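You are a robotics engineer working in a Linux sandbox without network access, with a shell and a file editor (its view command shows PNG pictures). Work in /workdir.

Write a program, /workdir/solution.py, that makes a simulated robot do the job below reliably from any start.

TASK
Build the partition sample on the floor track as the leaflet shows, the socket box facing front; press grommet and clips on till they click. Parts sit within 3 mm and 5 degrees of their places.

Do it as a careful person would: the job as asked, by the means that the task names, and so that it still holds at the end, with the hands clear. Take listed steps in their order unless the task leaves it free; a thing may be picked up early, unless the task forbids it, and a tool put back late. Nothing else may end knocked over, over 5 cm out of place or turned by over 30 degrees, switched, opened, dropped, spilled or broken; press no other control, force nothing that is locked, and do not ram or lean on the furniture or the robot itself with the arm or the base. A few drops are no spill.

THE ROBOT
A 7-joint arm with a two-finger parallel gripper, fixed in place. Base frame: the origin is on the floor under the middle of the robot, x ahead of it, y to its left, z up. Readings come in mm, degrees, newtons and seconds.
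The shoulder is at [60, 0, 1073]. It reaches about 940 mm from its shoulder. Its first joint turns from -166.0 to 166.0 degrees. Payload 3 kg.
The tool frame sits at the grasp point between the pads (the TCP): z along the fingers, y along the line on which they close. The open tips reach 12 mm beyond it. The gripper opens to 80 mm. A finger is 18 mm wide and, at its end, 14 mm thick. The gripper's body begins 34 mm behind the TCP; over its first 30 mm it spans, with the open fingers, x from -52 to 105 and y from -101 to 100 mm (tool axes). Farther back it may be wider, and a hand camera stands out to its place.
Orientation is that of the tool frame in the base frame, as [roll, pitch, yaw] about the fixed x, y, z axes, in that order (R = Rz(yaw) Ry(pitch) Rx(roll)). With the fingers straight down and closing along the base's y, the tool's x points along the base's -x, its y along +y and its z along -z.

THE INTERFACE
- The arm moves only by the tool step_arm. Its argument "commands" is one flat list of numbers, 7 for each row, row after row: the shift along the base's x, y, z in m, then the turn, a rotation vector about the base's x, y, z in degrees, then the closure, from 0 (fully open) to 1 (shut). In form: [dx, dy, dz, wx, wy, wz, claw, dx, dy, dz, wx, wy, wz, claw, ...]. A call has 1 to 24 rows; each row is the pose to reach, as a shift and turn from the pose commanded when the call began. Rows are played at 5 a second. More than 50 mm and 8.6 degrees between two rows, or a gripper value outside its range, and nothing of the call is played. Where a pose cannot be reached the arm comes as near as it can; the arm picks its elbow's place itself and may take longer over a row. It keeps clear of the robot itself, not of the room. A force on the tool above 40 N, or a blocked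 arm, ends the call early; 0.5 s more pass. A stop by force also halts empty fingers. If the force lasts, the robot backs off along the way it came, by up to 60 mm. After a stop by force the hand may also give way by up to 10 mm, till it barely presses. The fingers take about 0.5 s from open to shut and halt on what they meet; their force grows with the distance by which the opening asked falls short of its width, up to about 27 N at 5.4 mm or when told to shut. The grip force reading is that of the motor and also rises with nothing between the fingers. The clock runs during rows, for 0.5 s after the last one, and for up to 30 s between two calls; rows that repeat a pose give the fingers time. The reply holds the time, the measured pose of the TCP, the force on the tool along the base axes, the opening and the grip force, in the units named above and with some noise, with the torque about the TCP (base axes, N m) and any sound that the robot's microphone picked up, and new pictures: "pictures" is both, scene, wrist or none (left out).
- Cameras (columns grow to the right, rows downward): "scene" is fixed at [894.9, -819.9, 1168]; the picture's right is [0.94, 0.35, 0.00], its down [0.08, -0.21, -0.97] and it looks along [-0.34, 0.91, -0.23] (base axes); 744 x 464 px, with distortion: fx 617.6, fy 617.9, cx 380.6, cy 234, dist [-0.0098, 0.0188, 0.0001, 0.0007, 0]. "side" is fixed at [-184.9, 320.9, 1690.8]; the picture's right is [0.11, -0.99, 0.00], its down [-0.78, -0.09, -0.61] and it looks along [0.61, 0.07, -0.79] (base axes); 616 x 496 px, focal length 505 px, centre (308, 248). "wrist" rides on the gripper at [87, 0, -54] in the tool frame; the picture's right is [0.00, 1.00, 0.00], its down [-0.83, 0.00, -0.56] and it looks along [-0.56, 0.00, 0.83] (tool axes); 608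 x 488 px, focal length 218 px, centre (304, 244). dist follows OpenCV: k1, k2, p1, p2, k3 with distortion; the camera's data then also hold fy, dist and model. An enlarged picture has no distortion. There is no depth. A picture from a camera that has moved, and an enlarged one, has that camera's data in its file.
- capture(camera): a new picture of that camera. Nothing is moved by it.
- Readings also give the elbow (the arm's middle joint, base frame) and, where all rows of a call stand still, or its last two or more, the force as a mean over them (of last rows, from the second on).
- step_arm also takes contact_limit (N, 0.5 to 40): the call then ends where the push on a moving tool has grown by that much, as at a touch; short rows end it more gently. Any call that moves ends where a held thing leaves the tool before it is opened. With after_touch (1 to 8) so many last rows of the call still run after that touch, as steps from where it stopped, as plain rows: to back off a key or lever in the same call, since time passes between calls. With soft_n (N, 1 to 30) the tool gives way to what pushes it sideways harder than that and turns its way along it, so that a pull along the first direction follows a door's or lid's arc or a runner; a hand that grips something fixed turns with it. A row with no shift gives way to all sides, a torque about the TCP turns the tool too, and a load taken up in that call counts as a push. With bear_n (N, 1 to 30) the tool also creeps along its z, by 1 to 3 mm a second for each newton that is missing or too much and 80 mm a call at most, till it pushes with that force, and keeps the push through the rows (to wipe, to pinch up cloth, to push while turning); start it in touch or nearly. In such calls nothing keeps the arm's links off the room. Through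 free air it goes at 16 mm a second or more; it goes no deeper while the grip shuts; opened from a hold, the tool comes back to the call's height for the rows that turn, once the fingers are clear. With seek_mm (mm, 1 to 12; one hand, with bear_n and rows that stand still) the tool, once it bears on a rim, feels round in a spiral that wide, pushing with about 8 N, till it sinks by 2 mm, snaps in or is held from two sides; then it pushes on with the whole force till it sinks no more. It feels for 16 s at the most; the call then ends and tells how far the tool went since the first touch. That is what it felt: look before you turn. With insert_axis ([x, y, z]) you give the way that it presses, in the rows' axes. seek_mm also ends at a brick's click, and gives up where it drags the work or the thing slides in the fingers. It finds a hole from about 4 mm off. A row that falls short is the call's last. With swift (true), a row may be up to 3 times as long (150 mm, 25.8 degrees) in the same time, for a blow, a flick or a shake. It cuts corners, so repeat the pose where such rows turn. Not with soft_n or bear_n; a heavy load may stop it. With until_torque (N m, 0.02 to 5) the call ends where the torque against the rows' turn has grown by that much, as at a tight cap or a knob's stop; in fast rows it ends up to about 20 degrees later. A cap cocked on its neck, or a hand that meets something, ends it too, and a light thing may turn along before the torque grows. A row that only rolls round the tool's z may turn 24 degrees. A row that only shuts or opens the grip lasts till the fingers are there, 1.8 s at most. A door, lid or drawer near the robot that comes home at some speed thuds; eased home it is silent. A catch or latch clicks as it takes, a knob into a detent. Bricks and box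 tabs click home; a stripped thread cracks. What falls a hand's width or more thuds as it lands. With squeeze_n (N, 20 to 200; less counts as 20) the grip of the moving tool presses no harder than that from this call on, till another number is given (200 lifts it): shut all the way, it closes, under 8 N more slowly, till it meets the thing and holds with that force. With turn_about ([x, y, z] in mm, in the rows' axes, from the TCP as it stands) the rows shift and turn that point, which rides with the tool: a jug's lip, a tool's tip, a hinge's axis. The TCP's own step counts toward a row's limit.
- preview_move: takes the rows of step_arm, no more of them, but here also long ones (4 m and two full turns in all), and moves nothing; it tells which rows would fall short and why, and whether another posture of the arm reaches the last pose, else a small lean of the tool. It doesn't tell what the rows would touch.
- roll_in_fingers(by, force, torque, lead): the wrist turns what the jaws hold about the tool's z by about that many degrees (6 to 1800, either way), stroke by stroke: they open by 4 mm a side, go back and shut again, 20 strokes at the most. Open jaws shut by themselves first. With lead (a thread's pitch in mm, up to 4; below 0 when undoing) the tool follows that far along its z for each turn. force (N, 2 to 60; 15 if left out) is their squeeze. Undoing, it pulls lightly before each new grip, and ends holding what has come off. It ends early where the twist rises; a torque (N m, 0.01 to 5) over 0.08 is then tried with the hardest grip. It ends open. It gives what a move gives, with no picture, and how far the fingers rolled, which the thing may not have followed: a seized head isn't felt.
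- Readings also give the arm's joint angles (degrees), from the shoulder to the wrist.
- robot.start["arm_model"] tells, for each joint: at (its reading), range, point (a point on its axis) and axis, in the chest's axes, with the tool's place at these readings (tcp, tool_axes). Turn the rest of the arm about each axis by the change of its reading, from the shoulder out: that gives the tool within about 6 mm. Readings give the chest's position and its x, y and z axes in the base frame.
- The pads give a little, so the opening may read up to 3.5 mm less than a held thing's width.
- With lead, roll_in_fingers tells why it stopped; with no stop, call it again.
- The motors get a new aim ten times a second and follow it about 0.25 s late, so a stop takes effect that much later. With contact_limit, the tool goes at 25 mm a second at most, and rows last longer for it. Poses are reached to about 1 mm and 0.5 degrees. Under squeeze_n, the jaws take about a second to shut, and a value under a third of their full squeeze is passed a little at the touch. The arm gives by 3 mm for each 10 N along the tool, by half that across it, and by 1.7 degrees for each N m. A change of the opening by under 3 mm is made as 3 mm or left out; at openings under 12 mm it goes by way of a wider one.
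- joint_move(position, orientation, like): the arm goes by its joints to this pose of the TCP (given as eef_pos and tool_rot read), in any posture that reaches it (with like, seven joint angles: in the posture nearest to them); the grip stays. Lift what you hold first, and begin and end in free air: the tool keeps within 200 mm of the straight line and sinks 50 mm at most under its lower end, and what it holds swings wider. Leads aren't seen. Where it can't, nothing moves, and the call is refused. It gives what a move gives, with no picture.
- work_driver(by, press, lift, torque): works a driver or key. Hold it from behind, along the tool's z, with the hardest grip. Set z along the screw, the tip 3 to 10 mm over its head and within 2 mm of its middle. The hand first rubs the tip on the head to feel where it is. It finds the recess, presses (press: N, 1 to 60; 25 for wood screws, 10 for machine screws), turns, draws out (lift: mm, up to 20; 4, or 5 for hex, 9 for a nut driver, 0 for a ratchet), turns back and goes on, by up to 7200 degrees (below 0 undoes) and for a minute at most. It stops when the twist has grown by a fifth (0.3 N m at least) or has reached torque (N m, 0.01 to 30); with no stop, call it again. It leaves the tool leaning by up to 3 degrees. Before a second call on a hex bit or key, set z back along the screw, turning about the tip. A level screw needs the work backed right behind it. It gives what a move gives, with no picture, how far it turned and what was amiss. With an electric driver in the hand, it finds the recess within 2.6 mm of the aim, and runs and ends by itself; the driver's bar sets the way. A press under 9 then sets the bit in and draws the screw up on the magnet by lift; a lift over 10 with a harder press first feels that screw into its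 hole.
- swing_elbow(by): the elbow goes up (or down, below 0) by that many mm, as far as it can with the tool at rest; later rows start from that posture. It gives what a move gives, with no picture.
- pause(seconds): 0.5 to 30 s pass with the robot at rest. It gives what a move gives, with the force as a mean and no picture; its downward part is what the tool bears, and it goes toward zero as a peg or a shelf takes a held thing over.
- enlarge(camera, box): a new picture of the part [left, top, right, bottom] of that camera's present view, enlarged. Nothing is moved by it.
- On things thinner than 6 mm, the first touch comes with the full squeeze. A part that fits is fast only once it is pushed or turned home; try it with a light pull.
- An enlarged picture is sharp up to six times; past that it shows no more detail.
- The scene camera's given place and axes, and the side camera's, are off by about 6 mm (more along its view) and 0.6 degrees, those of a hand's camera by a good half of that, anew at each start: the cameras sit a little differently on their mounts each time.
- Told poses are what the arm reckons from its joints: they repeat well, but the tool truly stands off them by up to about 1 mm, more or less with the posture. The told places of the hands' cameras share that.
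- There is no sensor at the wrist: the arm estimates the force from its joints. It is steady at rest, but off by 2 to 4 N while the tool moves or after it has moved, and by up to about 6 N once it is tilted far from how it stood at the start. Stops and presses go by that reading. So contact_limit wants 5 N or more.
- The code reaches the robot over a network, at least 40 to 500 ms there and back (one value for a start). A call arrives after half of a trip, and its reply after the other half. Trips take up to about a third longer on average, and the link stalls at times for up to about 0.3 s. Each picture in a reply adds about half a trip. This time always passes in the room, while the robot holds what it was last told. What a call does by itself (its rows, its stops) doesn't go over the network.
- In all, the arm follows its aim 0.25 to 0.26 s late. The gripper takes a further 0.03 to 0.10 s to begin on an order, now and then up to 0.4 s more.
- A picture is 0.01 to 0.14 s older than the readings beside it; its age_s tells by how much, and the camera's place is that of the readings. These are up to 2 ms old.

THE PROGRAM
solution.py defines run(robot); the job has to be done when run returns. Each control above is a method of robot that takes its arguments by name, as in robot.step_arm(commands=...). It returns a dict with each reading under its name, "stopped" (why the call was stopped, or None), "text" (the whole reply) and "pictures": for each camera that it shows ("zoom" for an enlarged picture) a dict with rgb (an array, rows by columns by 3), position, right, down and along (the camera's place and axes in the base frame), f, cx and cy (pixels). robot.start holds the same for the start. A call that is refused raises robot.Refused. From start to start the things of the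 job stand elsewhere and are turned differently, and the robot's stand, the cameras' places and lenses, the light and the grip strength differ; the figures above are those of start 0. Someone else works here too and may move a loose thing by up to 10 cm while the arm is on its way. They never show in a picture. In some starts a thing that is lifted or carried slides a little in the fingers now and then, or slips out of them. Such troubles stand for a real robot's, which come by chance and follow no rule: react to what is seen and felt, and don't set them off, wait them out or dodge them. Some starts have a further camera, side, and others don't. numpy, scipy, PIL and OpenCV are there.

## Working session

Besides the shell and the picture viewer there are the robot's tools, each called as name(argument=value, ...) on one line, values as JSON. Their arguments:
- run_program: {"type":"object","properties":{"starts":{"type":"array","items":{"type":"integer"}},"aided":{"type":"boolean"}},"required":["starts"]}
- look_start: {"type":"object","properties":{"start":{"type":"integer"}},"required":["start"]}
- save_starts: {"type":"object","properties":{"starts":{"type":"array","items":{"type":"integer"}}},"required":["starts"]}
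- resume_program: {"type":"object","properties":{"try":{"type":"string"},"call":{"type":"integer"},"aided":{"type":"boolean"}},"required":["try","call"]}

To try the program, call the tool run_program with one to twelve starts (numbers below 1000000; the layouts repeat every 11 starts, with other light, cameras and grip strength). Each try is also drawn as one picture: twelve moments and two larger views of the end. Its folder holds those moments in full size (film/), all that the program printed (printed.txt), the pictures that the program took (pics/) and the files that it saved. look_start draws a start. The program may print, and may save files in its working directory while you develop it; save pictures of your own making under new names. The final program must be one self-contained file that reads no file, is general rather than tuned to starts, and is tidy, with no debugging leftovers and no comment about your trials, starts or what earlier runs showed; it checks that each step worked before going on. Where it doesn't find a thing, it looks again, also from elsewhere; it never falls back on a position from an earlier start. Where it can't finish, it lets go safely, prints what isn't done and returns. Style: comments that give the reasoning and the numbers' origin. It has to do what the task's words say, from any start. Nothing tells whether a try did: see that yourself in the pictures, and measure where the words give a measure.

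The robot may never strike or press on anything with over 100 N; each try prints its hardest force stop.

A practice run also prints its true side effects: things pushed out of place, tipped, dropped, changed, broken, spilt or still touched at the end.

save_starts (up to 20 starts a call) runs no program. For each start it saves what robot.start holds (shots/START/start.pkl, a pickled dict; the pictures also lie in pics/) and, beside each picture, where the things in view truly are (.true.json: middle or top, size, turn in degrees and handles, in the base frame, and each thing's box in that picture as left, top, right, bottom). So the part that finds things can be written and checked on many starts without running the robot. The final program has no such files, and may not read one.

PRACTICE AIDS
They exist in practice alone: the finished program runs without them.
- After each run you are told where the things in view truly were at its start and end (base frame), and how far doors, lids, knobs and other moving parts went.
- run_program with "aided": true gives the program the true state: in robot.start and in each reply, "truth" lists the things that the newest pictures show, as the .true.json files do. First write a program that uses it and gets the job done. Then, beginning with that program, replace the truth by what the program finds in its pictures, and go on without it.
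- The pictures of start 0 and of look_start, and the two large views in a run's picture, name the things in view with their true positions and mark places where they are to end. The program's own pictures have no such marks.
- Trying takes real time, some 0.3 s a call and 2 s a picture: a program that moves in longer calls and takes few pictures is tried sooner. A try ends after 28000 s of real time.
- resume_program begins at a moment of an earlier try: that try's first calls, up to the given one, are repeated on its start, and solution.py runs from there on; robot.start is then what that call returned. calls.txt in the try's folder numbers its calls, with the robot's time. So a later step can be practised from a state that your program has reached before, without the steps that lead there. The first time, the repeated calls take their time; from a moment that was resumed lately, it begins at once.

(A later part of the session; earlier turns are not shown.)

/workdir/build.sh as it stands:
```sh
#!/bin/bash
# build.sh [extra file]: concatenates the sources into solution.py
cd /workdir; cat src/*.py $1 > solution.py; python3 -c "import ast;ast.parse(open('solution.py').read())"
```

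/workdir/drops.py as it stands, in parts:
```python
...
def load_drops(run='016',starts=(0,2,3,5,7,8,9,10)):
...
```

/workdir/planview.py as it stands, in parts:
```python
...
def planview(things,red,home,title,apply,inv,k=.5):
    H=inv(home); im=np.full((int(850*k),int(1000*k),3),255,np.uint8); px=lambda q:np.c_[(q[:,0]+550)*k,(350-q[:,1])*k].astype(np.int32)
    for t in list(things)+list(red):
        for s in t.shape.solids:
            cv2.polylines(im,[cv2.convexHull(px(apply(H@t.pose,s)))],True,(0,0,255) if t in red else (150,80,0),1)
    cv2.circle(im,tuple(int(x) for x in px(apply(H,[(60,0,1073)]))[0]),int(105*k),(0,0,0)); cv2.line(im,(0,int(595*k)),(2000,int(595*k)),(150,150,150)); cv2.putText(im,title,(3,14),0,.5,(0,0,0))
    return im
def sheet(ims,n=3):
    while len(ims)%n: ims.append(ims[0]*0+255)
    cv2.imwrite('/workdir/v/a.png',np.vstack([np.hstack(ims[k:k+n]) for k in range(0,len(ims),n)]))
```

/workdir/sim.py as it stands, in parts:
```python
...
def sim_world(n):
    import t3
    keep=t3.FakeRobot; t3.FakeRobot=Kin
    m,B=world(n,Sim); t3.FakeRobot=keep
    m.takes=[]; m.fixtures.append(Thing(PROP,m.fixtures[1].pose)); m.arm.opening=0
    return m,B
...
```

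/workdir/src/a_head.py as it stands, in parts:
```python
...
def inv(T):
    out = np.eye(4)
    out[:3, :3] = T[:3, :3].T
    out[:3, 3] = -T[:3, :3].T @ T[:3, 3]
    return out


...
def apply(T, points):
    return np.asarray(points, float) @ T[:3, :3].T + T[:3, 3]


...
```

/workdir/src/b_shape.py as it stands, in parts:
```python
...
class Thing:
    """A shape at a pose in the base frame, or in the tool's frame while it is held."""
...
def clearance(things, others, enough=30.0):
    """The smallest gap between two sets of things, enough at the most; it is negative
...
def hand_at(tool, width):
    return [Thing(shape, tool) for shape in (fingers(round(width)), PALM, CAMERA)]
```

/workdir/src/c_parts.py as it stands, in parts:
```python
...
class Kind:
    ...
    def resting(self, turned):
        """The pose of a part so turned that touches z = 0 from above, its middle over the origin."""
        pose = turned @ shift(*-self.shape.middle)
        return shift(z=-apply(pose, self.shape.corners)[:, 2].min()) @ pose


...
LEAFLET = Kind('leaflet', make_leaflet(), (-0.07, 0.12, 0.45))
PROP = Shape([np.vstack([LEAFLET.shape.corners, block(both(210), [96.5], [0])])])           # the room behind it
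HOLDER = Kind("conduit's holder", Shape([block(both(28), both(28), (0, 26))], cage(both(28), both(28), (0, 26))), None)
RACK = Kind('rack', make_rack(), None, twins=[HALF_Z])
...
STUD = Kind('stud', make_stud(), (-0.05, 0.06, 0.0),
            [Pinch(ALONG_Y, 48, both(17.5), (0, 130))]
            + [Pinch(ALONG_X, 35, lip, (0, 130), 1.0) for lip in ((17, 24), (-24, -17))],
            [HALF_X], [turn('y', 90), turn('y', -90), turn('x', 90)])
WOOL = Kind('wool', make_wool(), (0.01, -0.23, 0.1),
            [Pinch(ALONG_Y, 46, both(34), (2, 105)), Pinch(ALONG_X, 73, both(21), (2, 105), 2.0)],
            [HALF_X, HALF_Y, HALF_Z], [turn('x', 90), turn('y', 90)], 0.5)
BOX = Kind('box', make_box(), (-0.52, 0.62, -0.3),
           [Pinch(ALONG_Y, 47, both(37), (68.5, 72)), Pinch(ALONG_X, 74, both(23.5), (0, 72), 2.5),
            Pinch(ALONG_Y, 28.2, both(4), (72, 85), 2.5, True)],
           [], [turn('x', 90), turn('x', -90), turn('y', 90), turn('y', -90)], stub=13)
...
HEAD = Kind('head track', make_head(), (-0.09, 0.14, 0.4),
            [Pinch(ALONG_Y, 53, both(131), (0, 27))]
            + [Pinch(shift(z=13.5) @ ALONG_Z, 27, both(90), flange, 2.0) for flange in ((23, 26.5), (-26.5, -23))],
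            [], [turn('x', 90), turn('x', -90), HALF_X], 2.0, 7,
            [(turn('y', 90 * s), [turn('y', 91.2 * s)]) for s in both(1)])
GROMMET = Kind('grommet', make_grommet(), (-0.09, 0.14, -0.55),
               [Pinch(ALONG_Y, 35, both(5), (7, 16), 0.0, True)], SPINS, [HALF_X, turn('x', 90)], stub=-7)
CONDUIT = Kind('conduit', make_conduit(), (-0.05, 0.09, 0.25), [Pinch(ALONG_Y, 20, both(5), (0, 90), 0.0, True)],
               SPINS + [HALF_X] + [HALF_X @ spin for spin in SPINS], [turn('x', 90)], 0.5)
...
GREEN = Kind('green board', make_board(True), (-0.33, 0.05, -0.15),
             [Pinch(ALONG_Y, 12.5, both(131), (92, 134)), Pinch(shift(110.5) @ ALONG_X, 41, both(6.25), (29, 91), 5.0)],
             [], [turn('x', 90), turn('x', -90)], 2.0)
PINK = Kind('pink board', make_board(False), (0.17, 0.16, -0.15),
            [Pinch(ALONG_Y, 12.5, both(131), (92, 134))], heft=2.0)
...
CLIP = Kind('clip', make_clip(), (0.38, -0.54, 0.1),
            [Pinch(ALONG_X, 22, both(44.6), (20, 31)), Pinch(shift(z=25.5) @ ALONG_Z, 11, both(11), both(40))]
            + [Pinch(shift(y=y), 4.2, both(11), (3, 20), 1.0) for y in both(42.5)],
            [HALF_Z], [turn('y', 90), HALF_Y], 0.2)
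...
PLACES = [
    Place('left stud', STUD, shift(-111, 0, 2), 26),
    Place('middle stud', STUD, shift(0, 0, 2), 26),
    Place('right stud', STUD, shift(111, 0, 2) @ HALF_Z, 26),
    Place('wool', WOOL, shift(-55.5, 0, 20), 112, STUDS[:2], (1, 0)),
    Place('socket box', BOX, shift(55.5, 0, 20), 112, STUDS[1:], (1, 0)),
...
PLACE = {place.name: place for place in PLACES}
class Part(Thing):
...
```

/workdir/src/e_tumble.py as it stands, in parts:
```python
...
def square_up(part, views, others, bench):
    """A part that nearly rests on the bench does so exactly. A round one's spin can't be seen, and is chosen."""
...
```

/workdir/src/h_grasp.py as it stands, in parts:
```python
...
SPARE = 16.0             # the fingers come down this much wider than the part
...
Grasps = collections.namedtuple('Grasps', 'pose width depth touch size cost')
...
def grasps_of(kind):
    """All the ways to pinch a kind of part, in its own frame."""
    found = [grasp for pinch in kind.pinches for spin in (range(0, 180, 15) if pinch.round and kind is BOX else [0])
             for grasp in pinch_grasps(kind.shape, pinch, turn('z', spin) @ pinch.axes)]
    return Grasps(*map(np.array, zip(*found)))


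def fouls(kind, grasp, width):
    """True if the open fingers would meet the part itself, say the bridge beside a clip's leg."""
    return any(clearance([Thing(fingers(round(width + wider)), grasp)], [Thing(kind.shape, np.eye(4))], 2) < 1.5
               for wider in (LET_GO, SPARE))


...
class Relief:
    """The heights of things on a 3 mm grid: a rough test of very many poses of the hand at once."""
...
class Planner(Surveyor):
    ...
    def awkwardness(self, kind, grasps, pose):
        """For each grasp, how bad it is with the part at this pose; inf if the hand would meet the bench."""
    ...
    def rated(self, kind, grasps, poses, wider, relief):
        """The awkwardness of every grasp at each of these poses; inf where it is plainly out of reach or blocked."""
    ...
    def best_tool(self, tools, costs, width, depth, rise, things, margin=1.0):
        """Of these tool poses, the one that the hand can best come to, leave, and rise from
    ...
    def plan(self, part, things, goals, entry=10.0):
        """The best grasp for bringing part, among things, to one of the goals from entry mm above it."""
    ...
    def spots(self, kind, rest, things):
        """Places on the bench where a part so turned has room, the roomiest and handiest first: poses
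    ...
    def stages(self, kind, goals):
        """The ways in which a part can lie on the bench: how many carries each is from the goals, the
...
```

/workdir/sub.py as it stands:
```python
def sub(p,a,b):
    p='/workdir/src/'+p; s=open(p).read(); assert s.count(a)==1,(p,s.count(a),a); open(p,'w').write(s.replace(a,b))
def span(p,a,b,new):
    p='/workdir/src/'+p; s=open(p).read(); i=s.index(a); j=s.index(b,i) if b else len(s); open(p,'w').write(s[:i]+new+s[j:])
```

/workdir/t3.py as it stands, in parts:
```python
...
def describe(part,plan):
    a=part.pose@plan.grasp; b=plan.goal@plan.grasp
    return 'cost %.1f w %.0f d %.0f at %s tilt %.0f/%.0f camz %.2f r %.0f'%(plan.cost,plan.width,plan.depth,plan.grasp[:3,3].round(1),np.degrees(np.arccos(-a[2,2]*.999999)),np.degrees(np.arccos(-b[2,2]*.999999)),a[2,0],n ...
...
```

```bash
cd /workdir && cat sim.py t35.py mkres.py drops.py x_drop.py log.sh
```

```text
"""Kinematic stand-in for the robot: checks plans and ways without pictures."""
from t3 import *
import dev
class Kin:
    Refused=Exception
    def __init__(s,n):
        s.start=FakeRobot(n).start; s.chain=Chain(s.start); s.chain.low,s.chain.high=(np.array(s.start['arm_model']['range'])+(1,-1)).T; s.chain.low[3]=28
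        s.pose=shift(*s.start['eef_pos']); s.pose[:3,:3]=Rotation.from_euler('xyz',s.start['tool_rot'],degrees=True).as_matrix()
        s.joints=np.array(s.start['joint angles']); s.width=80; s.block=0; s.rows=0
    def reply(s,text=''):
        return {'eef_pos':s.pose[:3,3].copy(),'tool_rot':Rotation.from_matrix(s.pose[:3,:3]).as_euler('xyz',degrees=True),'joint angles':s.joints,'width':s.width,'grasp_force':0,'wrist_force':[0,0,0],'ft_torque':[0,0,0],'stopped':None,'text':text}
    def step_arm(s,commands,**k):
        rows=np.array(commands).reshape(-1,7); P=[]
        for r in rows:
            p=shift(*s.pose[:3,3]+1000*r[:3]); p[:3,:3]=Rotation.from_rotvec(r[3:6],degrees=True).as_matrix()@s.pose[:3,:3]; P.append(p)
        s.rows+=len(P); text=''
        for p in P[3::4]+P[-1:]:
            if max(apart(p,s.pose))<1e-3: continue
            j,ok=s.chain.solve([p],s.joints); s.joints=j[0]
            if ok[0]: s.pose=p
            else: s.pose=s.chain.forward(j)[0][0]; text='out of reach'
        s.width=max(s.block,80*(1-rows[-1,6]))
        return s.reply(text)
    def pause(s,**k): return s.reply()
    def swing_elbow(s,**k): return s.reply()
LOG=[]
dev.trace=lambda *a: LOG.append(a)
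class Sim(Builder):
    def still_photo(s,*a,**k): return None
    def review(s,v): return True
    def confirm(s,*a): pass
    def check_hold(s,v): pass
    def refit(s,*a): pass
    def seen_at(s,p,v): return p.pose
    def measure(s,name): s.built[name].pose=s.base.pose@PLACE[name].pose
    def survey(s): return []
    def feel_height(s,v): pass
    def take(s,part,plan):
        s.arm.robot.block=plan.width-.5; s.takes.append((part.kind.name,describe(part,plan))); Builder.take(s,part,plan)
    def let_go(s,lies): s.arm.robot.block=0; Builder.let_go(s,lies)
    def press(s,name,*a): Builder.press(s,name,40,1); s.clicked.add(name)
dev.has_slid=lambda *a: False
dev.seat=lambda *a,**k: None
dev.print=lambda *a,**k: LOG.append(a)
def sim_world(n):
    import t3
    keep=t3.FakeRobot; t3.FakeRobot=Kin
    m,B=world(n,Sim); t3.FakeRobot=keep
    m.takes=[]; m.fixtures.append(Thing(PROP,m.fixtures[1].pose)); m.arm.opening=0
    return m,B
def finish(m,B,upto):
    for place in PLACES:
        if place.name==upto: break
        ps=[q for q in m.loose() if q.kind is place.kind]
        p=min(ps,key=lambda q:np.linalg.norm(q.middle-m.chain.shoulder))
        if p.kind in BOARDS: m.slots.append(p.pose)
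        p.pose=B@place.pose; m.built[place.name]=p; m.clicked.add(place.name)
def one_step(m,name):
    keep=dev.PLACES; dev.PLACES=[PLACE[name]]
    try: m.build()
    finally: dev.PLACES=keep
    return m.done(PLACE[name])
def troubles(): return [str(a[1]) for a in LOG if a[0]=='TROUBLE']
if __name__=='__main__':
    for n in map(int,sys.argv[1:]):
        m,B=sim_world(n); LOG.clear(); t=time.time(); m.build()
        print(n,all(map(m.done,PLACES)),len(m.takes),'takes',m.arm.robot.rows,'rows %.0fs'%(time.time()-t),troubles())
        for k in m.takes:
            if float(k[1].split()[1])>7: print('    ',*k)
"""planner on the fallen poses"""
from sim import *
from drops import load_drops
import drops
sel=[int(a) for a in sys.argv[1:]]
for k,d in enumerate(load_drops()):
    if sel and k not in sel or not d['truth'] or k in (5,29): continue
    m,B=sim_world(d['n']); place=PLACE[d['name']]; kind=place.kind
    KK={getattr(dev,n).name:getattr(dev,n) for n in 'BASE LEAFLET HOLDER STUD WOOL BOX HEAD GROMMET CONDUIT GREEN PINK CLIP RACK'.split()}
    T=[Part(KK[t.kind.name],t.pose) if hasattr(t,'kind') else Thing(PROP,t.pose) for t in d['things']]
    m.parts=[t for t in T if hasattr(t,'kind') and t.kind.pinches]; m.fixtures=[t for t in T if t not in m.parts]
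    m.base=m.fixtures[0]; m.home=m.base.pose=d['home']; m.bench=d['bench']
    for p in list(m.parts):
        for pl in PLACES:
            if pl.kind is p.kind and max(apart(p.pose,m.home@pl.pose))<5: m.built[pl.name]=p; m.clicked.add(pl.name)
    for p in m.loose():
        if p.kind is kind: m.fixtures.append(Thing(p.shape,p.pose)); m.parts.remove(p)
    m.slots=[t.pose@s for t in m.fixtures if t.shape is RACK.shape for s in SLOTS]
    p=Part(kind,pickle.load(open(f'v/fallen{k}.pkl','rb'))); square_up(p,[],[],m.bench); m.parts.append(p); m.adopt(p)
    where=apply(inv(m.home),p.middle).round(); up=p.pose[2,:3].round(2); LOG.clear(); t=time.time(); dev.PATIENCE=3
    if any(g not in m.built for g in place.guides):
        for g in place.guides:
            if g not in m.built: q=Part(PLACE[g].kind,m.home@PLACE[g].pose); m.parts.append(q); m.built[g]=q
    ad=p in m.built.values()
    ok=one_step(m,place.name)
    print(k,place.name,'OK' if ok else 'FAIL','adopted'*ad,where,'up',up,len(m.takes),'takes',[x[1].split()[1] for x in m.takes],'%.0fs'%(time.time()-t),troubles()[:2],flush=True)
"""mkres.py case [body.py] | mkres.py run:index [body.py] -> builds a solution that resumes from a saved state"""
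from drops import *
import base64,os
arg=sys.argv[1]; body=open(sys.argv[2]).read() if len(sys.argv)>2 else ''
if ':' in arg:
    run,i=arg.split(':'); f=open(f'runs/{run}/'+('steps' if i[0]=='s' else 'states')+'.pkl','rb'); i=i.lstrip('s')
    for _ in range(int(i)+1): S=pickle.load(f)
    n=int(run.split('start')[1]); call=[l.split()[0] for l in open(f'runs/{run}/calls.txt') if float(l.split()[1])<=S['time']+.06][-1]
else:
    D=list(load_drops()); d=D[int(arg)]; n=d['n']; run=f'016_start{n}'; k=[x for x in range(len(D)) if D[x]['n']==n].index(int(arg))
    call=[l.split()[0] for l in open(f'runs/{run}/calls.txt') if 'capture' in l][k]
    row=lambda t:(getattr(getattr(t,'kind',None),'name','prop'),t.pose); T=d['things']; P=[t for t in T if hasattr(t,'kind') and t.kind.pinches]
    feet=np.vstack([apply(inv(d['home'])@t.pose,t.shape.corners)[:,:2] for t in T]+[[(-415,-220),(400,200)]])
    S=dict(six=d['views'][0].mount.six,tint=d['views'][0].mount.tint,home=d['home'],bench=d['bench'],trodden=(feet.min(0),feet.max(0)),clicked={'grommet'},
      slots=[t.pose@s for t in T if t.shape is RACK.shape for s in SLOTS],fixtures=[row(t) for t in T if t not in P],parts=[row(t) for t in P],
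      built={pl.name:row(p) for p in P for pl in PLACES if pl.kind is p.kind and max(apart(p.pose,d['home']@pl.pose))<5},
      lost=[(d['kind'].name,shift(*d['spot'][:2,3]-d['home'][:2,3],150)@d['home'])]); S['only']=d['name']
st=pickle.load(open(f'shots/{n}/start.pkl','rb')); w=st['pictures']['wrist']
S['start']={k:st[k] for k in ('arm_model','chest position','chest axes','eef_pos','tool_rot','joint angles','width','grasp_force','wrist_force','ft_torque','stopped','text')}; S['lens']={k:v for k,v in w.items() if k!='rgb'}; S['size']=w['rgb'].shape
open('x_res.py','w').write('''

import base64
S=pickle.loads(base64.b64decode(%r))
KK={k.name:k for k in (BASE,LEAFLET,HOLDER,RACK,STUD,WOOL,BOX,HEAD,GROMMET,CONDUIT,GREEN,PINK,CLIP)}
class Wrap:
    def __init__(s,r): s.r=r; s.start=dict(S['start'],pictures={'wrist':dict(S['lens'],rgb=np.zeros(S['size'],np.uint8))})
    def __getattr__(s,k): return getattr(s.r,k)
_B=Builder
class Builder(_B):
    def __init__(b,robot):
        _B.__init__(b,Wrap(robot)); a=b.arm; a.rest(); a.opening=a.width; a.mount.six,a.mount.tint=S['six'],S['tint']
        mk=lambda k,p: Thing(PROP,p) if k=='prop' else Part(KK[k],p)
        b.fixtures=[mk(*r) for r in S['fixtures']]; b.parts=[mk(*r) for r in S['parts']]; b.base=b.fixtures[0]
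        b.home,b.bench,b.trodden,b.slots,b.clicked,b.tallest=S['home'],S['bench'],S['trodden'],S['slots'],S['clicked'],142
        b.built={n:min(b.parts,key=lambda q:np.abs(q.pose-p).sum()) for n,(k,p) in S['built'].items()}; b.lost=[(KK[k],p) for k,p in S['lost']]
    def survey(b): return []
    def feel_height(b,v): pass
if 'only' in S: PLACES[:]=[PLACE[S['only']]]
'''%base64.b64encode(pickle.dumps(S,2))+body)
os.system('./build.sh x_res.py'); print('try',run,'call',call)
from dev import *
KINDS={k.name:k for k in (BASE,LEAFLET,HOLDER,STUD,WOOL,BOX,HEAD,GROMMET,CONDUIT,GREEN,PINK,CLIP)}
TN={'stud':'steel','wool':'wool','box':'blue','head track':'head','conduit':'white','green board':'green','pink board':'pink','grommet':'black','clip':'orange'}
def load_drops(run='016',starts=(0,2,3,5,7,8,9,10)):
    for n in starts:
        V=loadviews(f'{run}_start{n}'); f=open(f'/workdir/runs/{run}_start{n}/drops.pkl','rb'); earlier=[]
        while True:
            try: name,nums,spot,bench,tint,home,things=pickle.load(f)
            except EOFError: break
            vs=[V[k-1] for k in nums]
            for v in vs: v.mount.tint=tint
            T=[Thing(PROP,p) if k=='prop' else Part(KINDS[k],p) for k,p in things if k not in('blob','rack')]
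            R=[p for k,p in things if k=='rack']
            if len(R)==1: T.append(Part(RACK,R[0]))
            elif R: p=R[0].copy(); p[:3,3]=(R[0][:3,3]+R[1][:3,3])/2-(0,0,8); T.append(Part(RACK,p))
            kind=PLACE[name].kind
            tr=[t for v in vs for t in (v.truth or []) if t['name'].split()[0]==TN[kind.name]]
            tr=[t for t in tr if all(np.linalg.norm(np.array(t['centre'])-o.middle)>15 for o in T if getattr(o,'kind',None) is kind)]
            yield dict(n=n,name=name,kind=kind,views=vs,spot=spot,bench=bench,home=home,things=T,truth=tr[0] if tr else None)
if __name__=='__main__':
    ims=[]
    for k,d in enumerate(load_drops()):
        t=d['truth']; print(k,d['n'],d['name'],t and (apply(inv(d['home']),t['centre']).round(),t['tilt'],t['foot_top_z']))
        if t:
            c=np.array(t['centre']); r=max(70,d['kind'].shape.radius*1.1); P=c+block(both(r),both(r),[0])*.8
            v=max(d['views'],key=lambda v:v.shows(c+block(both(20),both(20),(0,10)),d['things']).sum()+.1*v.inside(v.project(P)[0]).sum())
            im=crop(v,P,210); cv2.putText(im,'%d %s'%(k,d['name']),(3,12),0,.45,(255,255,0)); ims.append(im)
    while len(ims)%7: ims.append(ims[0]*0)
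    cv2.imwrite('v/a.png',cv2.cvtColor(np.vstack([np.hstack(ims[k:k+7]) for k in range(0,len(ims),7)]),cv2.COLOR_RGB2BGR))


# DEV harness: lets parts go in mid-carry to gather pictures of fallen parts.
_follow = Arm.follow
def follow(self, poses, **options):
    poses = list(poses)
    if getattr(self, 'drop', None) is not None and len(poses) > 3:
        n = int(self.drop * (len(poses) - 1)); self.drop = None
        real, asked, count = self.robot, self.opening, [0]
        class Wrap:
            def step_arm(s, commands, **k):
                rows = np.array(commands).reshape(-1, 7)
                for row in rows:
                    if count[0] >= n: row[6] = max(0, 1 - (self.width + 10) / 80) if count[0] < n + 3 else row[6]
                    count[0] += 1
                return real.step_arm(commands=[float(v) for v in rows.ravel()], **k)
        self.robot = Wrap()
        try: ok = _follow(self, poses + poses[-1:] * 3, **options)
        finally: self.robot = real
        self.grip(asked); self.dropped_at = poses[n][:3, 3]
        return ok
    return _follow(self, poses, **options)
Arm.follow = follow


def gather_drops(robot):
    b = Builder(robot); views = b.survey(); b.feel_height(views); arm = b.arm
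    rng = np.random.default_rng(int(abs(robot.start['eef_pos'][0] * 10 + robot.start['pictures']['wrist']['rgb'].sum())))
    k = rng.choice([0, 1, 2, 3, 5, 6, 6, 8, 8])
    for i, place in enumerate(PLACES):
        try:
            if i < k:
                b.work(place); continue
            if place.name == 'right clip' or i > k + 5: break
            b.fetch(place); part = b.held
            goal = b.goals(place)[b.best_goal(b.goals(place), place.entry) or 0]
            arm.drop = rng.uniform(0.35, 1)
            b.travel(shift(z=place.entry + 30) @ goal @ inv(part.pose))
            arm.drop = None
            b.parts.remove(part); b.held = None; arm.grip(0); b.rise(230)
            spot = shift(*arm.dropped_at[:2], b.bench)
            vs = b.look(spot[:3, 3], apply(spot, drum(200, (0, 130))), [(0, 20, 400), (60, -5, 400), (-60, -5, 400), (120, 0, 400), (-120, 0, 400)])
            truth = robot.capture(camera='wrist').get('truth')
            pickle.dump((place.name, [v.number for v in vs], spot, b.bench, arm.mount.tint, b.home,
                         [(getattr(getattr(t, 'kind', None), 'name', 'rack' if t.shape is RACK else 'prop' if t.shape is PROP else 'blob'), t.pose) for t in b.things()]), open('drops.pkl', 'ab'))
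            trace('DROPPED', place.name, apply(inv(b.home), arm.dropped_at), [v.number for v in vs])
            b.fixtures.append(Thing(Shape([block(both(40), both(40), (0, 60))]), spot))
        except Trouble as trouble:
            trace('TROUBLE', trouble); arm.drop = None
            if b.held: b.held = None; arm.grip(80)
            b.rise(230)
run = gather_drops
#!/bin/bash
cat runs/$1/trace.txt | grep -v "^travel\|^reply {'stopped': None" | sed 's/np.float64(\([0-9.]\{3,4\}\)[0-9]*)/\1/g; s/: the force on the tool changed by as much.*as far along as the tool got//; s/Agreement(share=\(0.[0-9][0-9]\)[0-9]*, count=\([0-9]*\), offered=\([0-9]*\))/A(\1 \2\/\3)/g; s/  */ /g' | cut -c1-${2:-170}
```

```bash
cd /workdir && (time python3 -u t35.py 2 15 26) 2>&1 | tail -60
```

```text
2 green board OK  [ -82. -215.  -12.] up [ 0. -1. -0.] 2 takes ['47.3', '2.9'] 11s []
Traceback (most recent call last):
  File "/workdir/src/j_job.py", line 62, in <genexpr>
    any(self.move_aside(part) for gap, part in sorted(gaps, key=lambda pair: pair[0]) if gap < 130)
        ~~~~~~~~~~~~~~~^^^^^^
  File "/workdir/src/j_job.py", line 20, in move_aside
    goals = self.goals(next(place for place in PLACES if place.kind is part.kind))
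                       ~~~~^^^^^^^^^^^^^^^^^^^^^^^^^^^^^^^^^^^^^^^^^^^^^^^^^^^^^^
StopIteration

The above exception was the direct cause of the following exception:

Traceback (most recent call last):
  File "/workdir/t35.py", line 25, in <module>
    ok=one_step(m,place.name)
  File "/workdir/sim.py", line 60, in one_step
    try: m.build()
         ~~~~~~~^^
  File "/workdir/src/j_job.py", line 135, in build
    self.work(place)
    ~~~~~~~~~^^^^^^^
  File "/workdir/src/j_job.py", line 94, in work
    self.fetch(place)
    ~~~~~~~~~~^^^^^^^
  File "/workdir/src/j_job.py", line 62, in fetch
    any(self.move_aside(part) for gap, part in sorted(gaps, key=lambda pair: pair[0]) if gap < 130)
    ~~~^^^^^^^^^^^^^^^^^^^^^^^^^^^^^^^^^^^^^^^^^^^^^^^^^^^^^^^^^^^^^^^^^^^^^^^^^^^^^^^^^^^^^^^^^^^^
RuntimeError: generator raised StopIteration

real	0m17.962s
user	0m19.323s
sys	0m0.340s
```

```bash
cd /workdir && python3 - <<'E'
from sub import *
sub('j_job.py',"next(place for place in PLACES if place.kind is part.kind))\n        racked","next(place for place in PLACE.values() if place.kind is part.kind))\n        racked")
E
(time python3 -u t35.py 15 26) 2>&1 | tail -30; (time python3 -u sim.py 0 1 2 3 4 5 6 7 8 9 10) 2>&1 | tail -60
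```

```text
15 green board FAIL  [-263.  -76.   12.] up [ 0.05  0.97 -0.24] 0 takes [] 15s ['there was no way to take the green board', 'there was no way to take the green board']
26 green board FAIL  [-266.  -67.   19.] up [ 0.04  1.   -0.09] 0 takes [] 55s ['there was no way to take the green board', 'there was no way to take the green board']

real	1m14.946s
user	1m19.447s
sys	0m0.297s
Still running in the background as job /tmp/bash_jobs.1000/05bdbcdfdefa (pid 11017).
```

```bash
cd /workdir && cat /tmp/bash_jobs.1000/05bdbcdfdefa/stdout; cat planview.py | head -40; ps aux | grep sim.py | head
```

```text
15 green board FAIL  [-263.  -76.   12.] up [ 0.05  0.97 -0.24] 0 takes [] 15s ['there was no way to take the green board', 'there was no way to take the green board']
26 green board FAIL  [-266.  -67.   19.] up [ 0.04  1.   -0.09] 0 takes [] 55s ['there was no way to take the green board', 'there was no way to take the green board']

real	1m14.946s
user	1m19.447s
sys	0m0.297s
import numpy as np,cv2
def planview(things,red,home,title,apply,inv,k=.5):
    H=inv(home); im=np.full((int(850*k),int(1000*k),3),255,np.uint8); px=lambda q:np.c_[(q[:,0]+550)*k,(350-q[:,1])*k].astype(np.int32)
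    for t in list(things)+list(red):
        for s in t.shape.solids:
            cv2.polylines(im,[cv2.convexHull(px(apply(H@t.pose,s)))],True,(0,0,255) if t in red else (150,80,0),1)
    cv2.circle(im,tuple(int(x) for x in px(apply(H,[(60,0,1073)]))[0]),int(105*k),(0,0,0)); cv2.line(im,(0,int(595*k)),(2000,int(595*k)),(150,150,150)); cv2.putText(im,title,(3,14),0,.5,(0,0,0))
    return im
def sheet(ims,n=3):
    while len(ims)%n: ims.append(ims[0]*0+255)
    cv2.imwrite('/workdir/v/a.png',np.vstack([np.hstack(ims[k:k+n]) for k in range(0,len(ims),n)]))
agent    11050  0.0  0.0   4320  2672 ?        S    22:58   0:00 grep sim.py
```

```bash
cd /workdir && cat /tmp/bash_jobs.1000/05bdbcdfdefa/stdout
```

```text
15 green board FAIL  [-263.  -76.   12.] up [ 0.05  0.97 -0.24] 0 takes [] 15s ['there was no way to take the green board', 'there was no way to take the green board']
26 green board FAIL  [-266.  -67.   19.] up [ 0.04  1.   -0.09] 0 takes [] 55s ['there was no way to take the green board', 'there was no way to take the green board']

real	1m14.946s
user	1m19.447s
sys	0m0.297s
0 True 15 takes 2030 rows 80s []
     clip cost 15.1 w 4 d 10 at [-17.4 -42.5  10.6] tilt 30/48 camz -0.50 r 641
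     clip cost 15.0 w 4 d 10 at [-17.4  42.5  10.6] tilt 30/48 camz -0.50 r 518
1 True 17 takes 2323 rows 141s []
     clip cost 15.0 w 4 d 10 at [-17.4  42.5  10.6] tilt 30/48 camz -0.50 r 608
     clip cost 15.5 w 4 d 10 at [-17.4 -42.5  10.6] tilt 30/48 camz -0.50 r 630
2 True 15 takes 2041 rows 80s []
     stud cost 8.7 w 35 d 16 at [  0.  -23.3 125.8] tilt 25/25 camz 0.42 r 881
     clip cost 14.8 w 4 d 10 at [-17.4 -42.5  10.6] tilt 30/48 camz -0.50 r 640
     clip cost 14.9 w 4 d 10 at [-17.4  42.5  10.6] tilt 30/48 camz -0.50 r 640
3 True 14 takes 1782 rows 45s []
     box cost 7.1 w 28 d 10 at [ 1.4  0.8 87.9] tilt 10/10 camz -0.17 r 814
     clip cost 16.1 w 4 d 10 at [-18.   42.5  11. ] tilt 35/43 camz -0.57 r 654
     clip cost 16.2 w 4 d 10 at [-17.4  42.5  10.6] tilt 30/48 camz -0.50 r 534
4 True 16 takes 2021 rows 73s []
     pink board cost 15.3 w 12 d 22 at [ 71.4   0.  128.5] tilt 25/25 camz 0.42 r 834
     clip cost 15.5 w 4 d 10 at [-17.4  42.5  10.6] tilt 30/48 camz -0.50 r 586
     clip cost 15.5 w 4 d 10 at [-17.4 -42.5  10.6] tilt 30/48 camz -0.50 r 687
5 True 15 takes 2140 rows 61s []
     clip cost 16.1 w 4 d 10 at [-17.4  42.5  10.6] tilt 30/48 camz -0.50 r 645
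     clip cost 15.0 w 4 d 10 at [-17.4  42.5  10.6] tilt 30/48 camz -0.50 r 595
6 True 15 takes 2039 rows 52s []
     clip cost 14.8 w 4 d 10 at [-17.4 -42.5  10.6] tilt 30/48 camz -0.50 r 402
     clip cost 16.1 w 4 d 10 at [-18.   42.5  11. ] tilt 35/43 camz -0.57 r 555
7 True 15 takes 1957 rows 60s []
     clip cost 15.0 w 4 d 10 at [-17.4 -42.5  10.6] tilt 30/48 camz -0.50 r 536
     clip cost 14.9 w 4 d 10 at [-17.4  42.5  10.6] tilt 30/48 camz -0.50 r 601
8 True 14 takes 1931 rows 51s []
     clip cost 14.9 w 4 d 10 at [-17.4 -42.5  10.6] tilt 30/48 camz -0.50 r 589
     clip cost 15.5 w 4 d 10 at [-17.4 -42.5  10.6] tilt 30/48 camz -0.50 r 582
9 True 16 takes 2106 rows 78s []
     clip cost 14.9 w 4 d 10 at [-17.4 -42.5  10.6] tilt 30/48 camz -0.50 r 736
     clip cost 15.4 w 4 d 10 at [-17.4  42.5  10.6] tilt 30/48 camz -0.50 r 739
10 True 15 takes 1937 rows 61s []
     clip cost 15.2 w 4 d 10 at [-17.4  42.5  10.6] tilt 30/48 camz -0.50 r 607
     clip cost 15.0 w 4 d 10 at [-17.4  42.5  10.6] tilt 30/48 camz -0.50 r 712

real	13m4.740s
user	14m16.879s
sys	0m3.928s
```

```bash
cd /workdir && cat > t50.py <<'E'
from sim import *
from drops import load_drops
from planview import *
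ims=[]
for k,d in enumerate(load_drops()):
    if k not in (2,15,26): continue
    m,B=sim_world(d['n']); kind=GREEN
    KK={getattr(dev,n).name:getattr(dev,n) for n in 'BASE LEAFLET HOLDER STUD WOOL BOX HEAD GROMMET CONDUIT GREEN PINK CLIP RACK'.split()}
    T=[Part(KK[t.kind.name],t.pose) if hasattr(t,'kind') else Thing(PROP,t.pose) for t in d['things']]
    m.parts=[t for t in T if hasattr(t,'kind') and t.kind.pinches]; m.fixtures=[t for t in T if t not in m.parts]
    m.base=m.fixtures[0]; m.home=m.base.pose=d['home']; m.bench=d['bench']
    p=Part(kind,pickle.load(open(f'v/fallen{k}.pkl','rb'))); square_up(p,[],[],m.bench)
    ims.append(planview(T,[p],m.home,str(k),apply,inv,.55))
    g=grasps_of(kind); sel=g.width>30; g=Grasps(*(f[sel] for f in g))
    a=m.awkwardness(kind,g,p.pose); rel=Relief(T,m.bench); r=m.rated(kind,g,[p.pose],SPARE,rel)[0]
    print(k,len(a),np.isfinite(a).sum(),np.isfinite(r).sum(), np.sort(r)[:3], apply(inv(m.home)@p.pose,(110,0,60)))
    for i in np.argsort(r)[:5]:
        print('  ',fouls(kind,g.pose[i],g.width[i]), m.best_tool(np.array([p.pose@g.pose[i]]),np.zeros(1),57,g.depth[i],35,T), clearance(hand_at(p.pose@g.pose[i],57),T))
sheet(ims)
E
python3 t50.py
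```

```text
2 5288 971 971 [8.41 8.41 8.41] [  27.08 -227.31  -11.77]
   False (inf, None) 24.966582355805087
   False (inf, None) 24.9665823558051
   False (inf, None) 24.966582355805087
   False (inf, None) 24.9665823558051
   False (inf, None) 24.966582355805087
15 5288 2359 1235 [7.4  7.41 7.41] [-153.44  -79.6    19.16]
   False (np.float64(0.5937774850155275), np.int64(0)) 5.969763212949196
   False (np.float64(0.765350973453527), np.int64(0)) 4.432151942645163
   False (np.float64(0.4815483653856323), np.int64(0)) 8.068229980386178
   False (np.float64(0.40493453246671385), np.int64(0)) 12.531342917492104
   False (np.float64(0.4019078438827274), np.int64(0)) 10.46117151594811
26 5288 2436 1324 [7.45 7.45 7.46] [-155.49  -66.94   23.57]
   False (inf, None) -0.9182015769713985
   False (inf, None) 0.8284944666990519
   False (np.float64(0.7817608955567342), np.int64(0)) 3.8384465978642623
   False (inf, None) 0.9914052482496878
   False (np.float64(0.4918485842421773), np.int64(0)) 6.101924883884315
```

View /workdir/v/a.png

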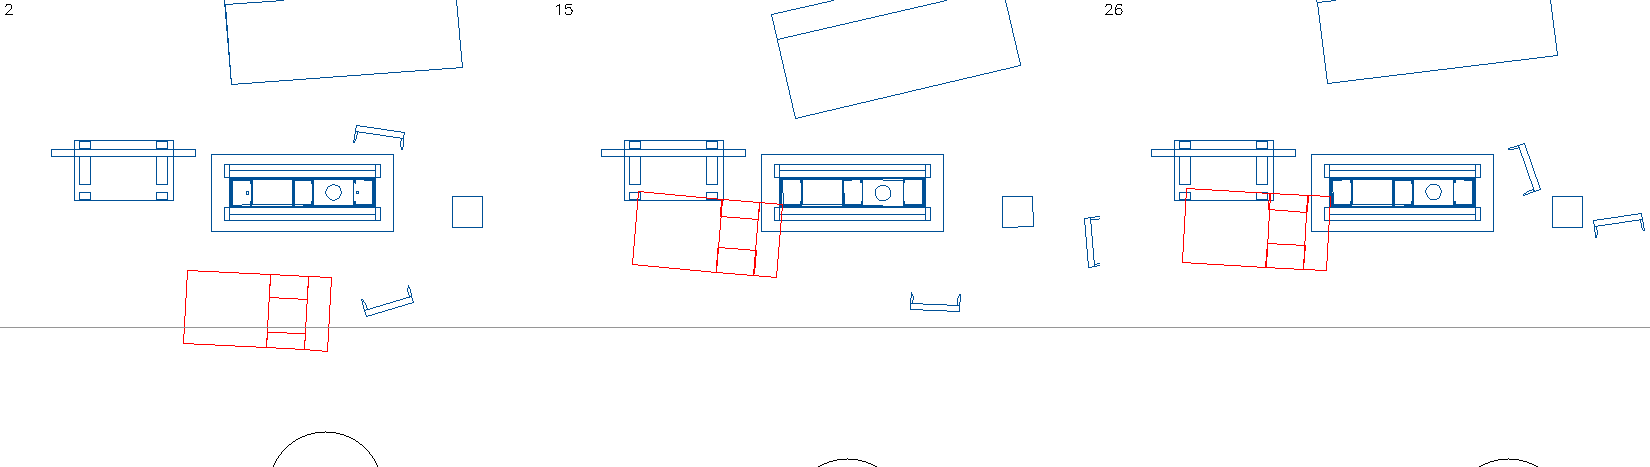

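```bash
cd /workdir && cat > t51.py <<'E'
from sim import *
from drops import load_drops
for k,d in enumerate(load_drops()):
    if k not in (15,26): continue
    m,B=sim_world(d['n']); kind=GREEN
    KK={getattr(dev,n).name:getattr(dev,n) for n in 'BASE LEAFLET HOLDER STUD WOOL BOX HEAD GROMMET CONDUIT GREEN PINK CLIP RACK'.split()}
    T=[Part(KK[t.kind.name],t.pose) if hasattr(t,'kind') else Thing(PROP,t.pose) for t in d['things']]
    m.parts=[t for t in T if hasattr(t,'kind') and t.kind.pinches]; m.fixtures=[t for t in T if t not in m.parts]
    m.base=m.fixtures[0]; m.home=m.base.pose=d['home']; m.bench=d['bench']
    p=Part(kind,pickle.load(open(f'v/fallen{k}.pkl','rb'))); square_up(p,[],[],m.bench)
    print(m.trodden)
    goals=m.goals(PLACE['green board'])
    for c,rest,rel in m.stages(kind,goals):
        pl=m.spots(kind,rest,T)
        stops=[q@kind.resting(rest) for q in pl]
        t=time.time(); plan=stops and m.plan(p,T,stops)
        print(k,c,rest[2,:3].round(1),len(pl),{tuple(apply(inv(m.home),q[:3,3]).round()) for q in pl},plan and describe(p,plan),time.time()-t)
E
python3 t51.py; grep -n "def world" -A25 t3.py
```

```text
(array([-516.16, -217.7 ]), array([460.12, 371.95]))
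15 1 [0. 0. 1.] 2 {(np.float64(-356.0), np.float64(-178.0), np.float64(-18.0))} None 1.702803134918213
15 2 [ 0. -1.  0.] 0 set() [] 1.4781951904296875e-05
15 2 [0. 1. 0.] 0 set() [] 1.5020370483398438e-05
(array([-415.  , -240.12]), array([499.48, 394.35]))
26 1 [0. 0. 1.] 4 {(np.float64(-175.0), np.float64(-200.0), np.float64(-18.0)), (np.float64(-75.0), np.float64(-200.0), np.float64(-18.0))} None 4.539520502090454
26 2 [ 0. -1.  0.] 0 set() [] 1.5974044799804688e-05
26 2 [0. 1. 0.] 0 set() [] 1.811981201171875e-05
6:def world(n,cls=None):
7-    m=(cls or Planner)(FakeRobot(n)); m.bench=739.5; m.tallest=142
8-    m.parts=truth_parts(shot_truth(n))
9-    g=[p for p in m.parts if p.kind is GREEN][0]
10-    B=g.pose@shift(325,-8,10); m.base=Part(BASE,B); m.home=B
11-    c=[p for p in m.parts if p.kind is CONDUIT][0]; L=LEAF[n%11]
12-    m.fixtures=[m.base,Part(LEAFLET,shift(*L[:2],740)@turn('z',L[2])),Part(HOLDER,c.pose@shift(z=-8))]+[Part(RACK,g.pose@inv(SLOTS[0]))]; m.rack=m.fixtures[-1]
13-    feet=np.vstack([apply(inv(B)@t.pose,t.shape.corners)[:,:2] for t in m.things() if t.shape not in (GREEN.shape,PINK.shape)]); m.trodden=feet.min(0),feet.max(0)
14-    return m,B
15-if __name__=='__main__':
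16-  for n in map(int,sys.argv[1:]):
17-    m,B=world(n); T=time.time()
18-    print('=== start',n,len(m.parts),'base r %.0f'%np.hypot(B[0,3]-60,B[1,3]))
19-    loose=list(m.parts)
20-    G=lambda place:[B@shift(z=place.loose)@place.pose@tw for tw in place.kind.twins]
21-    for k,place in enumerate(PLACES):
22-        t=time.time()
23-        goals=G(place)
24-        cands=[p for p in loose if p.kind is place.kind]
25-        for it in range(4):
26-            plans=[(m.plan(p,m.things([p]),goals,place.entry),p) for p in cands]
27-            plans=[x for x in plans if x[0]]
28-            if plans:
29-                plan,p=min(plans,key=lambda x:x[0].cost)
30-                if plan.cost>5.5 or time.time()-t>10: print('%-12s'%place.name,describe(p,plan),'%.1fs'%(time.time()-t))
31-                break
```

```bash
cd /workdir && python3 mkres.py 2
```

```text
try 016_start0 call 423
```

resume_program(try="016_start0", call=423, aided=true)

```text
start 0: the program ran to its end; ended at 909 s after 96 calls; force stops 0; side effects: none; picture: runs/035_start0/film.png
truly, at the start (base frame, mm): steel stud middle [417.0, 690.0, 805.0], turned 171.0 degrees; steel stud middle [304.0, 725.0, 805.0], turned -120.0 degrees; steel stud middle [109.0, 526.0, 805.0], turned -143.0 degrees; wool slab middle [785.0, 283.0, 793.0], turned -178.0 degrees; blue socket box middle [700.0, 51.0, 782.0], turned 100.0 degrees; head track middle [248.0, 383.0, 757.0], turned -51.0 degrees; white conduit middle [598.0, 173.0, 793.0], turned -135.0 degrees; green plasterboard middle [186.0, 646.0, 815.0], turned -45.0 degrees; pink plasterboard middle [231.0, 691.0, 815.0], turned -45.0 degrees; black grommet middle [476.0, 179.0, 748.0], turned 158.0 degrees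; orange clip middle [380.0, 161.0, 751.0], turned -118.0 degrees; orange clip middle [580.0, 382.0, 751.0], turned 36.0 degrees
truly, at the end (base frame, mm): steel stud middle [489.0, 332.0, 825.0], turned 135.0 degrees; steel stud middle [331.0, 489.0, 825.0], turned -45.0 degrees; steel stud middle [410.0, 410.0, 825.0], turned -45.0 degrees; wool slab middle [372.0, 449.0, 831.0], turned -45.0 degrees; blue socket box middle [450.0, 371.0, 820.0], turned -45.0 degrees; head track middle [410.0, 410.0, 882.0], turned -45.0 degrees; white conduit middle [633.0, 322.0, 750.0], turned -42.0 degrees; green plasterboard middle [386.0, 387.0, 825.0], turned -45.0 degrees; pink plasterboard middle [231.0, 691.0, 815.0], turned -45.0 degrees; black grommet middle [477.0, 179.0, 748.0], turned 158.0 degrees; orange clip middle [380.0, 161.0, 751.0], turned -118.0 degrees; orange clip middle [580.0, 382.0, 751.0], turned 36.0 degrees; leaflet middle [679.0, 575.0, 873.0], turned -41.0 degrees
```

```bash
cd /workdir && cat runs/035_start0/printed.txt; ./log.sh 035_start0 200 | grep -v "^hunt\|^base\|^inspect"
```

```text
reply {'out of reach, approached as far as the arm can': 'row 1'}
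fallen green board [(0.8, 6, -1, array([201., 317., 747.])), (0.8, 6, -1, array([201., 317., 747.])), (0.8, 6, -1, array([201., 317., 747.])), (0.12, 0, 2, array([328., 373., 824.])), (0.2, -4, 18, ar
reply {'out of reach, approached as far as the arm can': 'row 1'}
examine green board 0.81 [ -82.14 -214.69 -11.6 ] up [-0. -1. -0.] low 0.2 [5, 6]
found green board [200.81 317.06 746.98] -47.99222505973597 [-0. -1. -0.]
===== green board
detour green board cost 47.6 41.0 9.5 [110.5 -12.61 67.28]
confirm green board [ 0.07 -0.17 0.79 0.18 -0.04 -0.15] A(0.93 201/201) 0.93 7
confirm green board [ 0.26 0.47 -0.26 -0.11 -0.05 0.16] A(0.90 214/214) 0.92 8
grip green board 41.0 40.2 27.1 [1.2 0. 1.4] off [-0.51 0.38 -0.12 -0.17 -0.23 -0.25]
hold green board [-0.07 0.2 -0.4 0.06 0.01 0.07] 0.86 141 9 40.2 0 [0.85 0.85 0.85]
reply {'out of reach, approached as far as the arm can': 'row 1'}
hold green board [-1.32 -0.5 0.44 0.06 0.04 0.08] 0.92 141 10 40.2 0 [0.91 0.91 0.91]
set down [-0.39 -0.65 0.11 0.1 0.01 0.19] None [-1.7 1.2 1.3]
lies [-0.43 -0.39 0.14 0.01 0. 0.04]
confirm green board [-0.01 0.11 0.62 0.21 -0.05 0.03] A(0.84 222/222) 0.85 12
plan green board cost 2.9 12.5 9.5 [ 0. -0. 136.5]
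review green board A(0.26 122/122) 0.5734992990884188 [13]
confirm green board [ 0.65 0.02 0.43 0.01 -0.21 -0. ] A(0.97 122/122) 0.58 13
slide green board 69 69
confirm green board [ 0.52 -0.01 0.1 -0.01 0.22 0.03] A(0.96 117/117) 0.59 14
slide green board 65 65
grip green board 12.5 12.4 26.9 [-2.9 -0.1 0.8] off [-0.03 0.1 -0.99 -0. -0.22 0.23]
hold green board [ 0.04 -0.9 -0.39 -0. -0.31 -0.16] 0.96 67 15 12.4 0 [0.93 0.93 0.92]
hold green board [-0.04 0.13 0.9 -0. 0.34 0.05] 0.89 69 16 12.4 0 [0.86 0.85 0.85]
down green board aim [0. 0.] height 12.2 None [-0.4 1.4 -1.7] [-0.23 -0.25 0.04] 12.4 0
hold green board [-0. 0.18 -0.5 0. 0.05 0.07] 0.86 66 17 12.4 1 [0.84 0.84 0.84]
heights 12.4255156614216 12.681622792829472 13.175353820356513
 green board [-0.32 -0.13 0.04 0.15 0.26 -0.06] A(0.76 122/122)
MEASURED green board [-0.78 -0.11 0. ] 0.02660630064278658 A(0.82 648/785) [18, 19, 20]
offset green board [-0.78 -0.11 0. ] 0.02660630064278658
cpu 37.780715317
```

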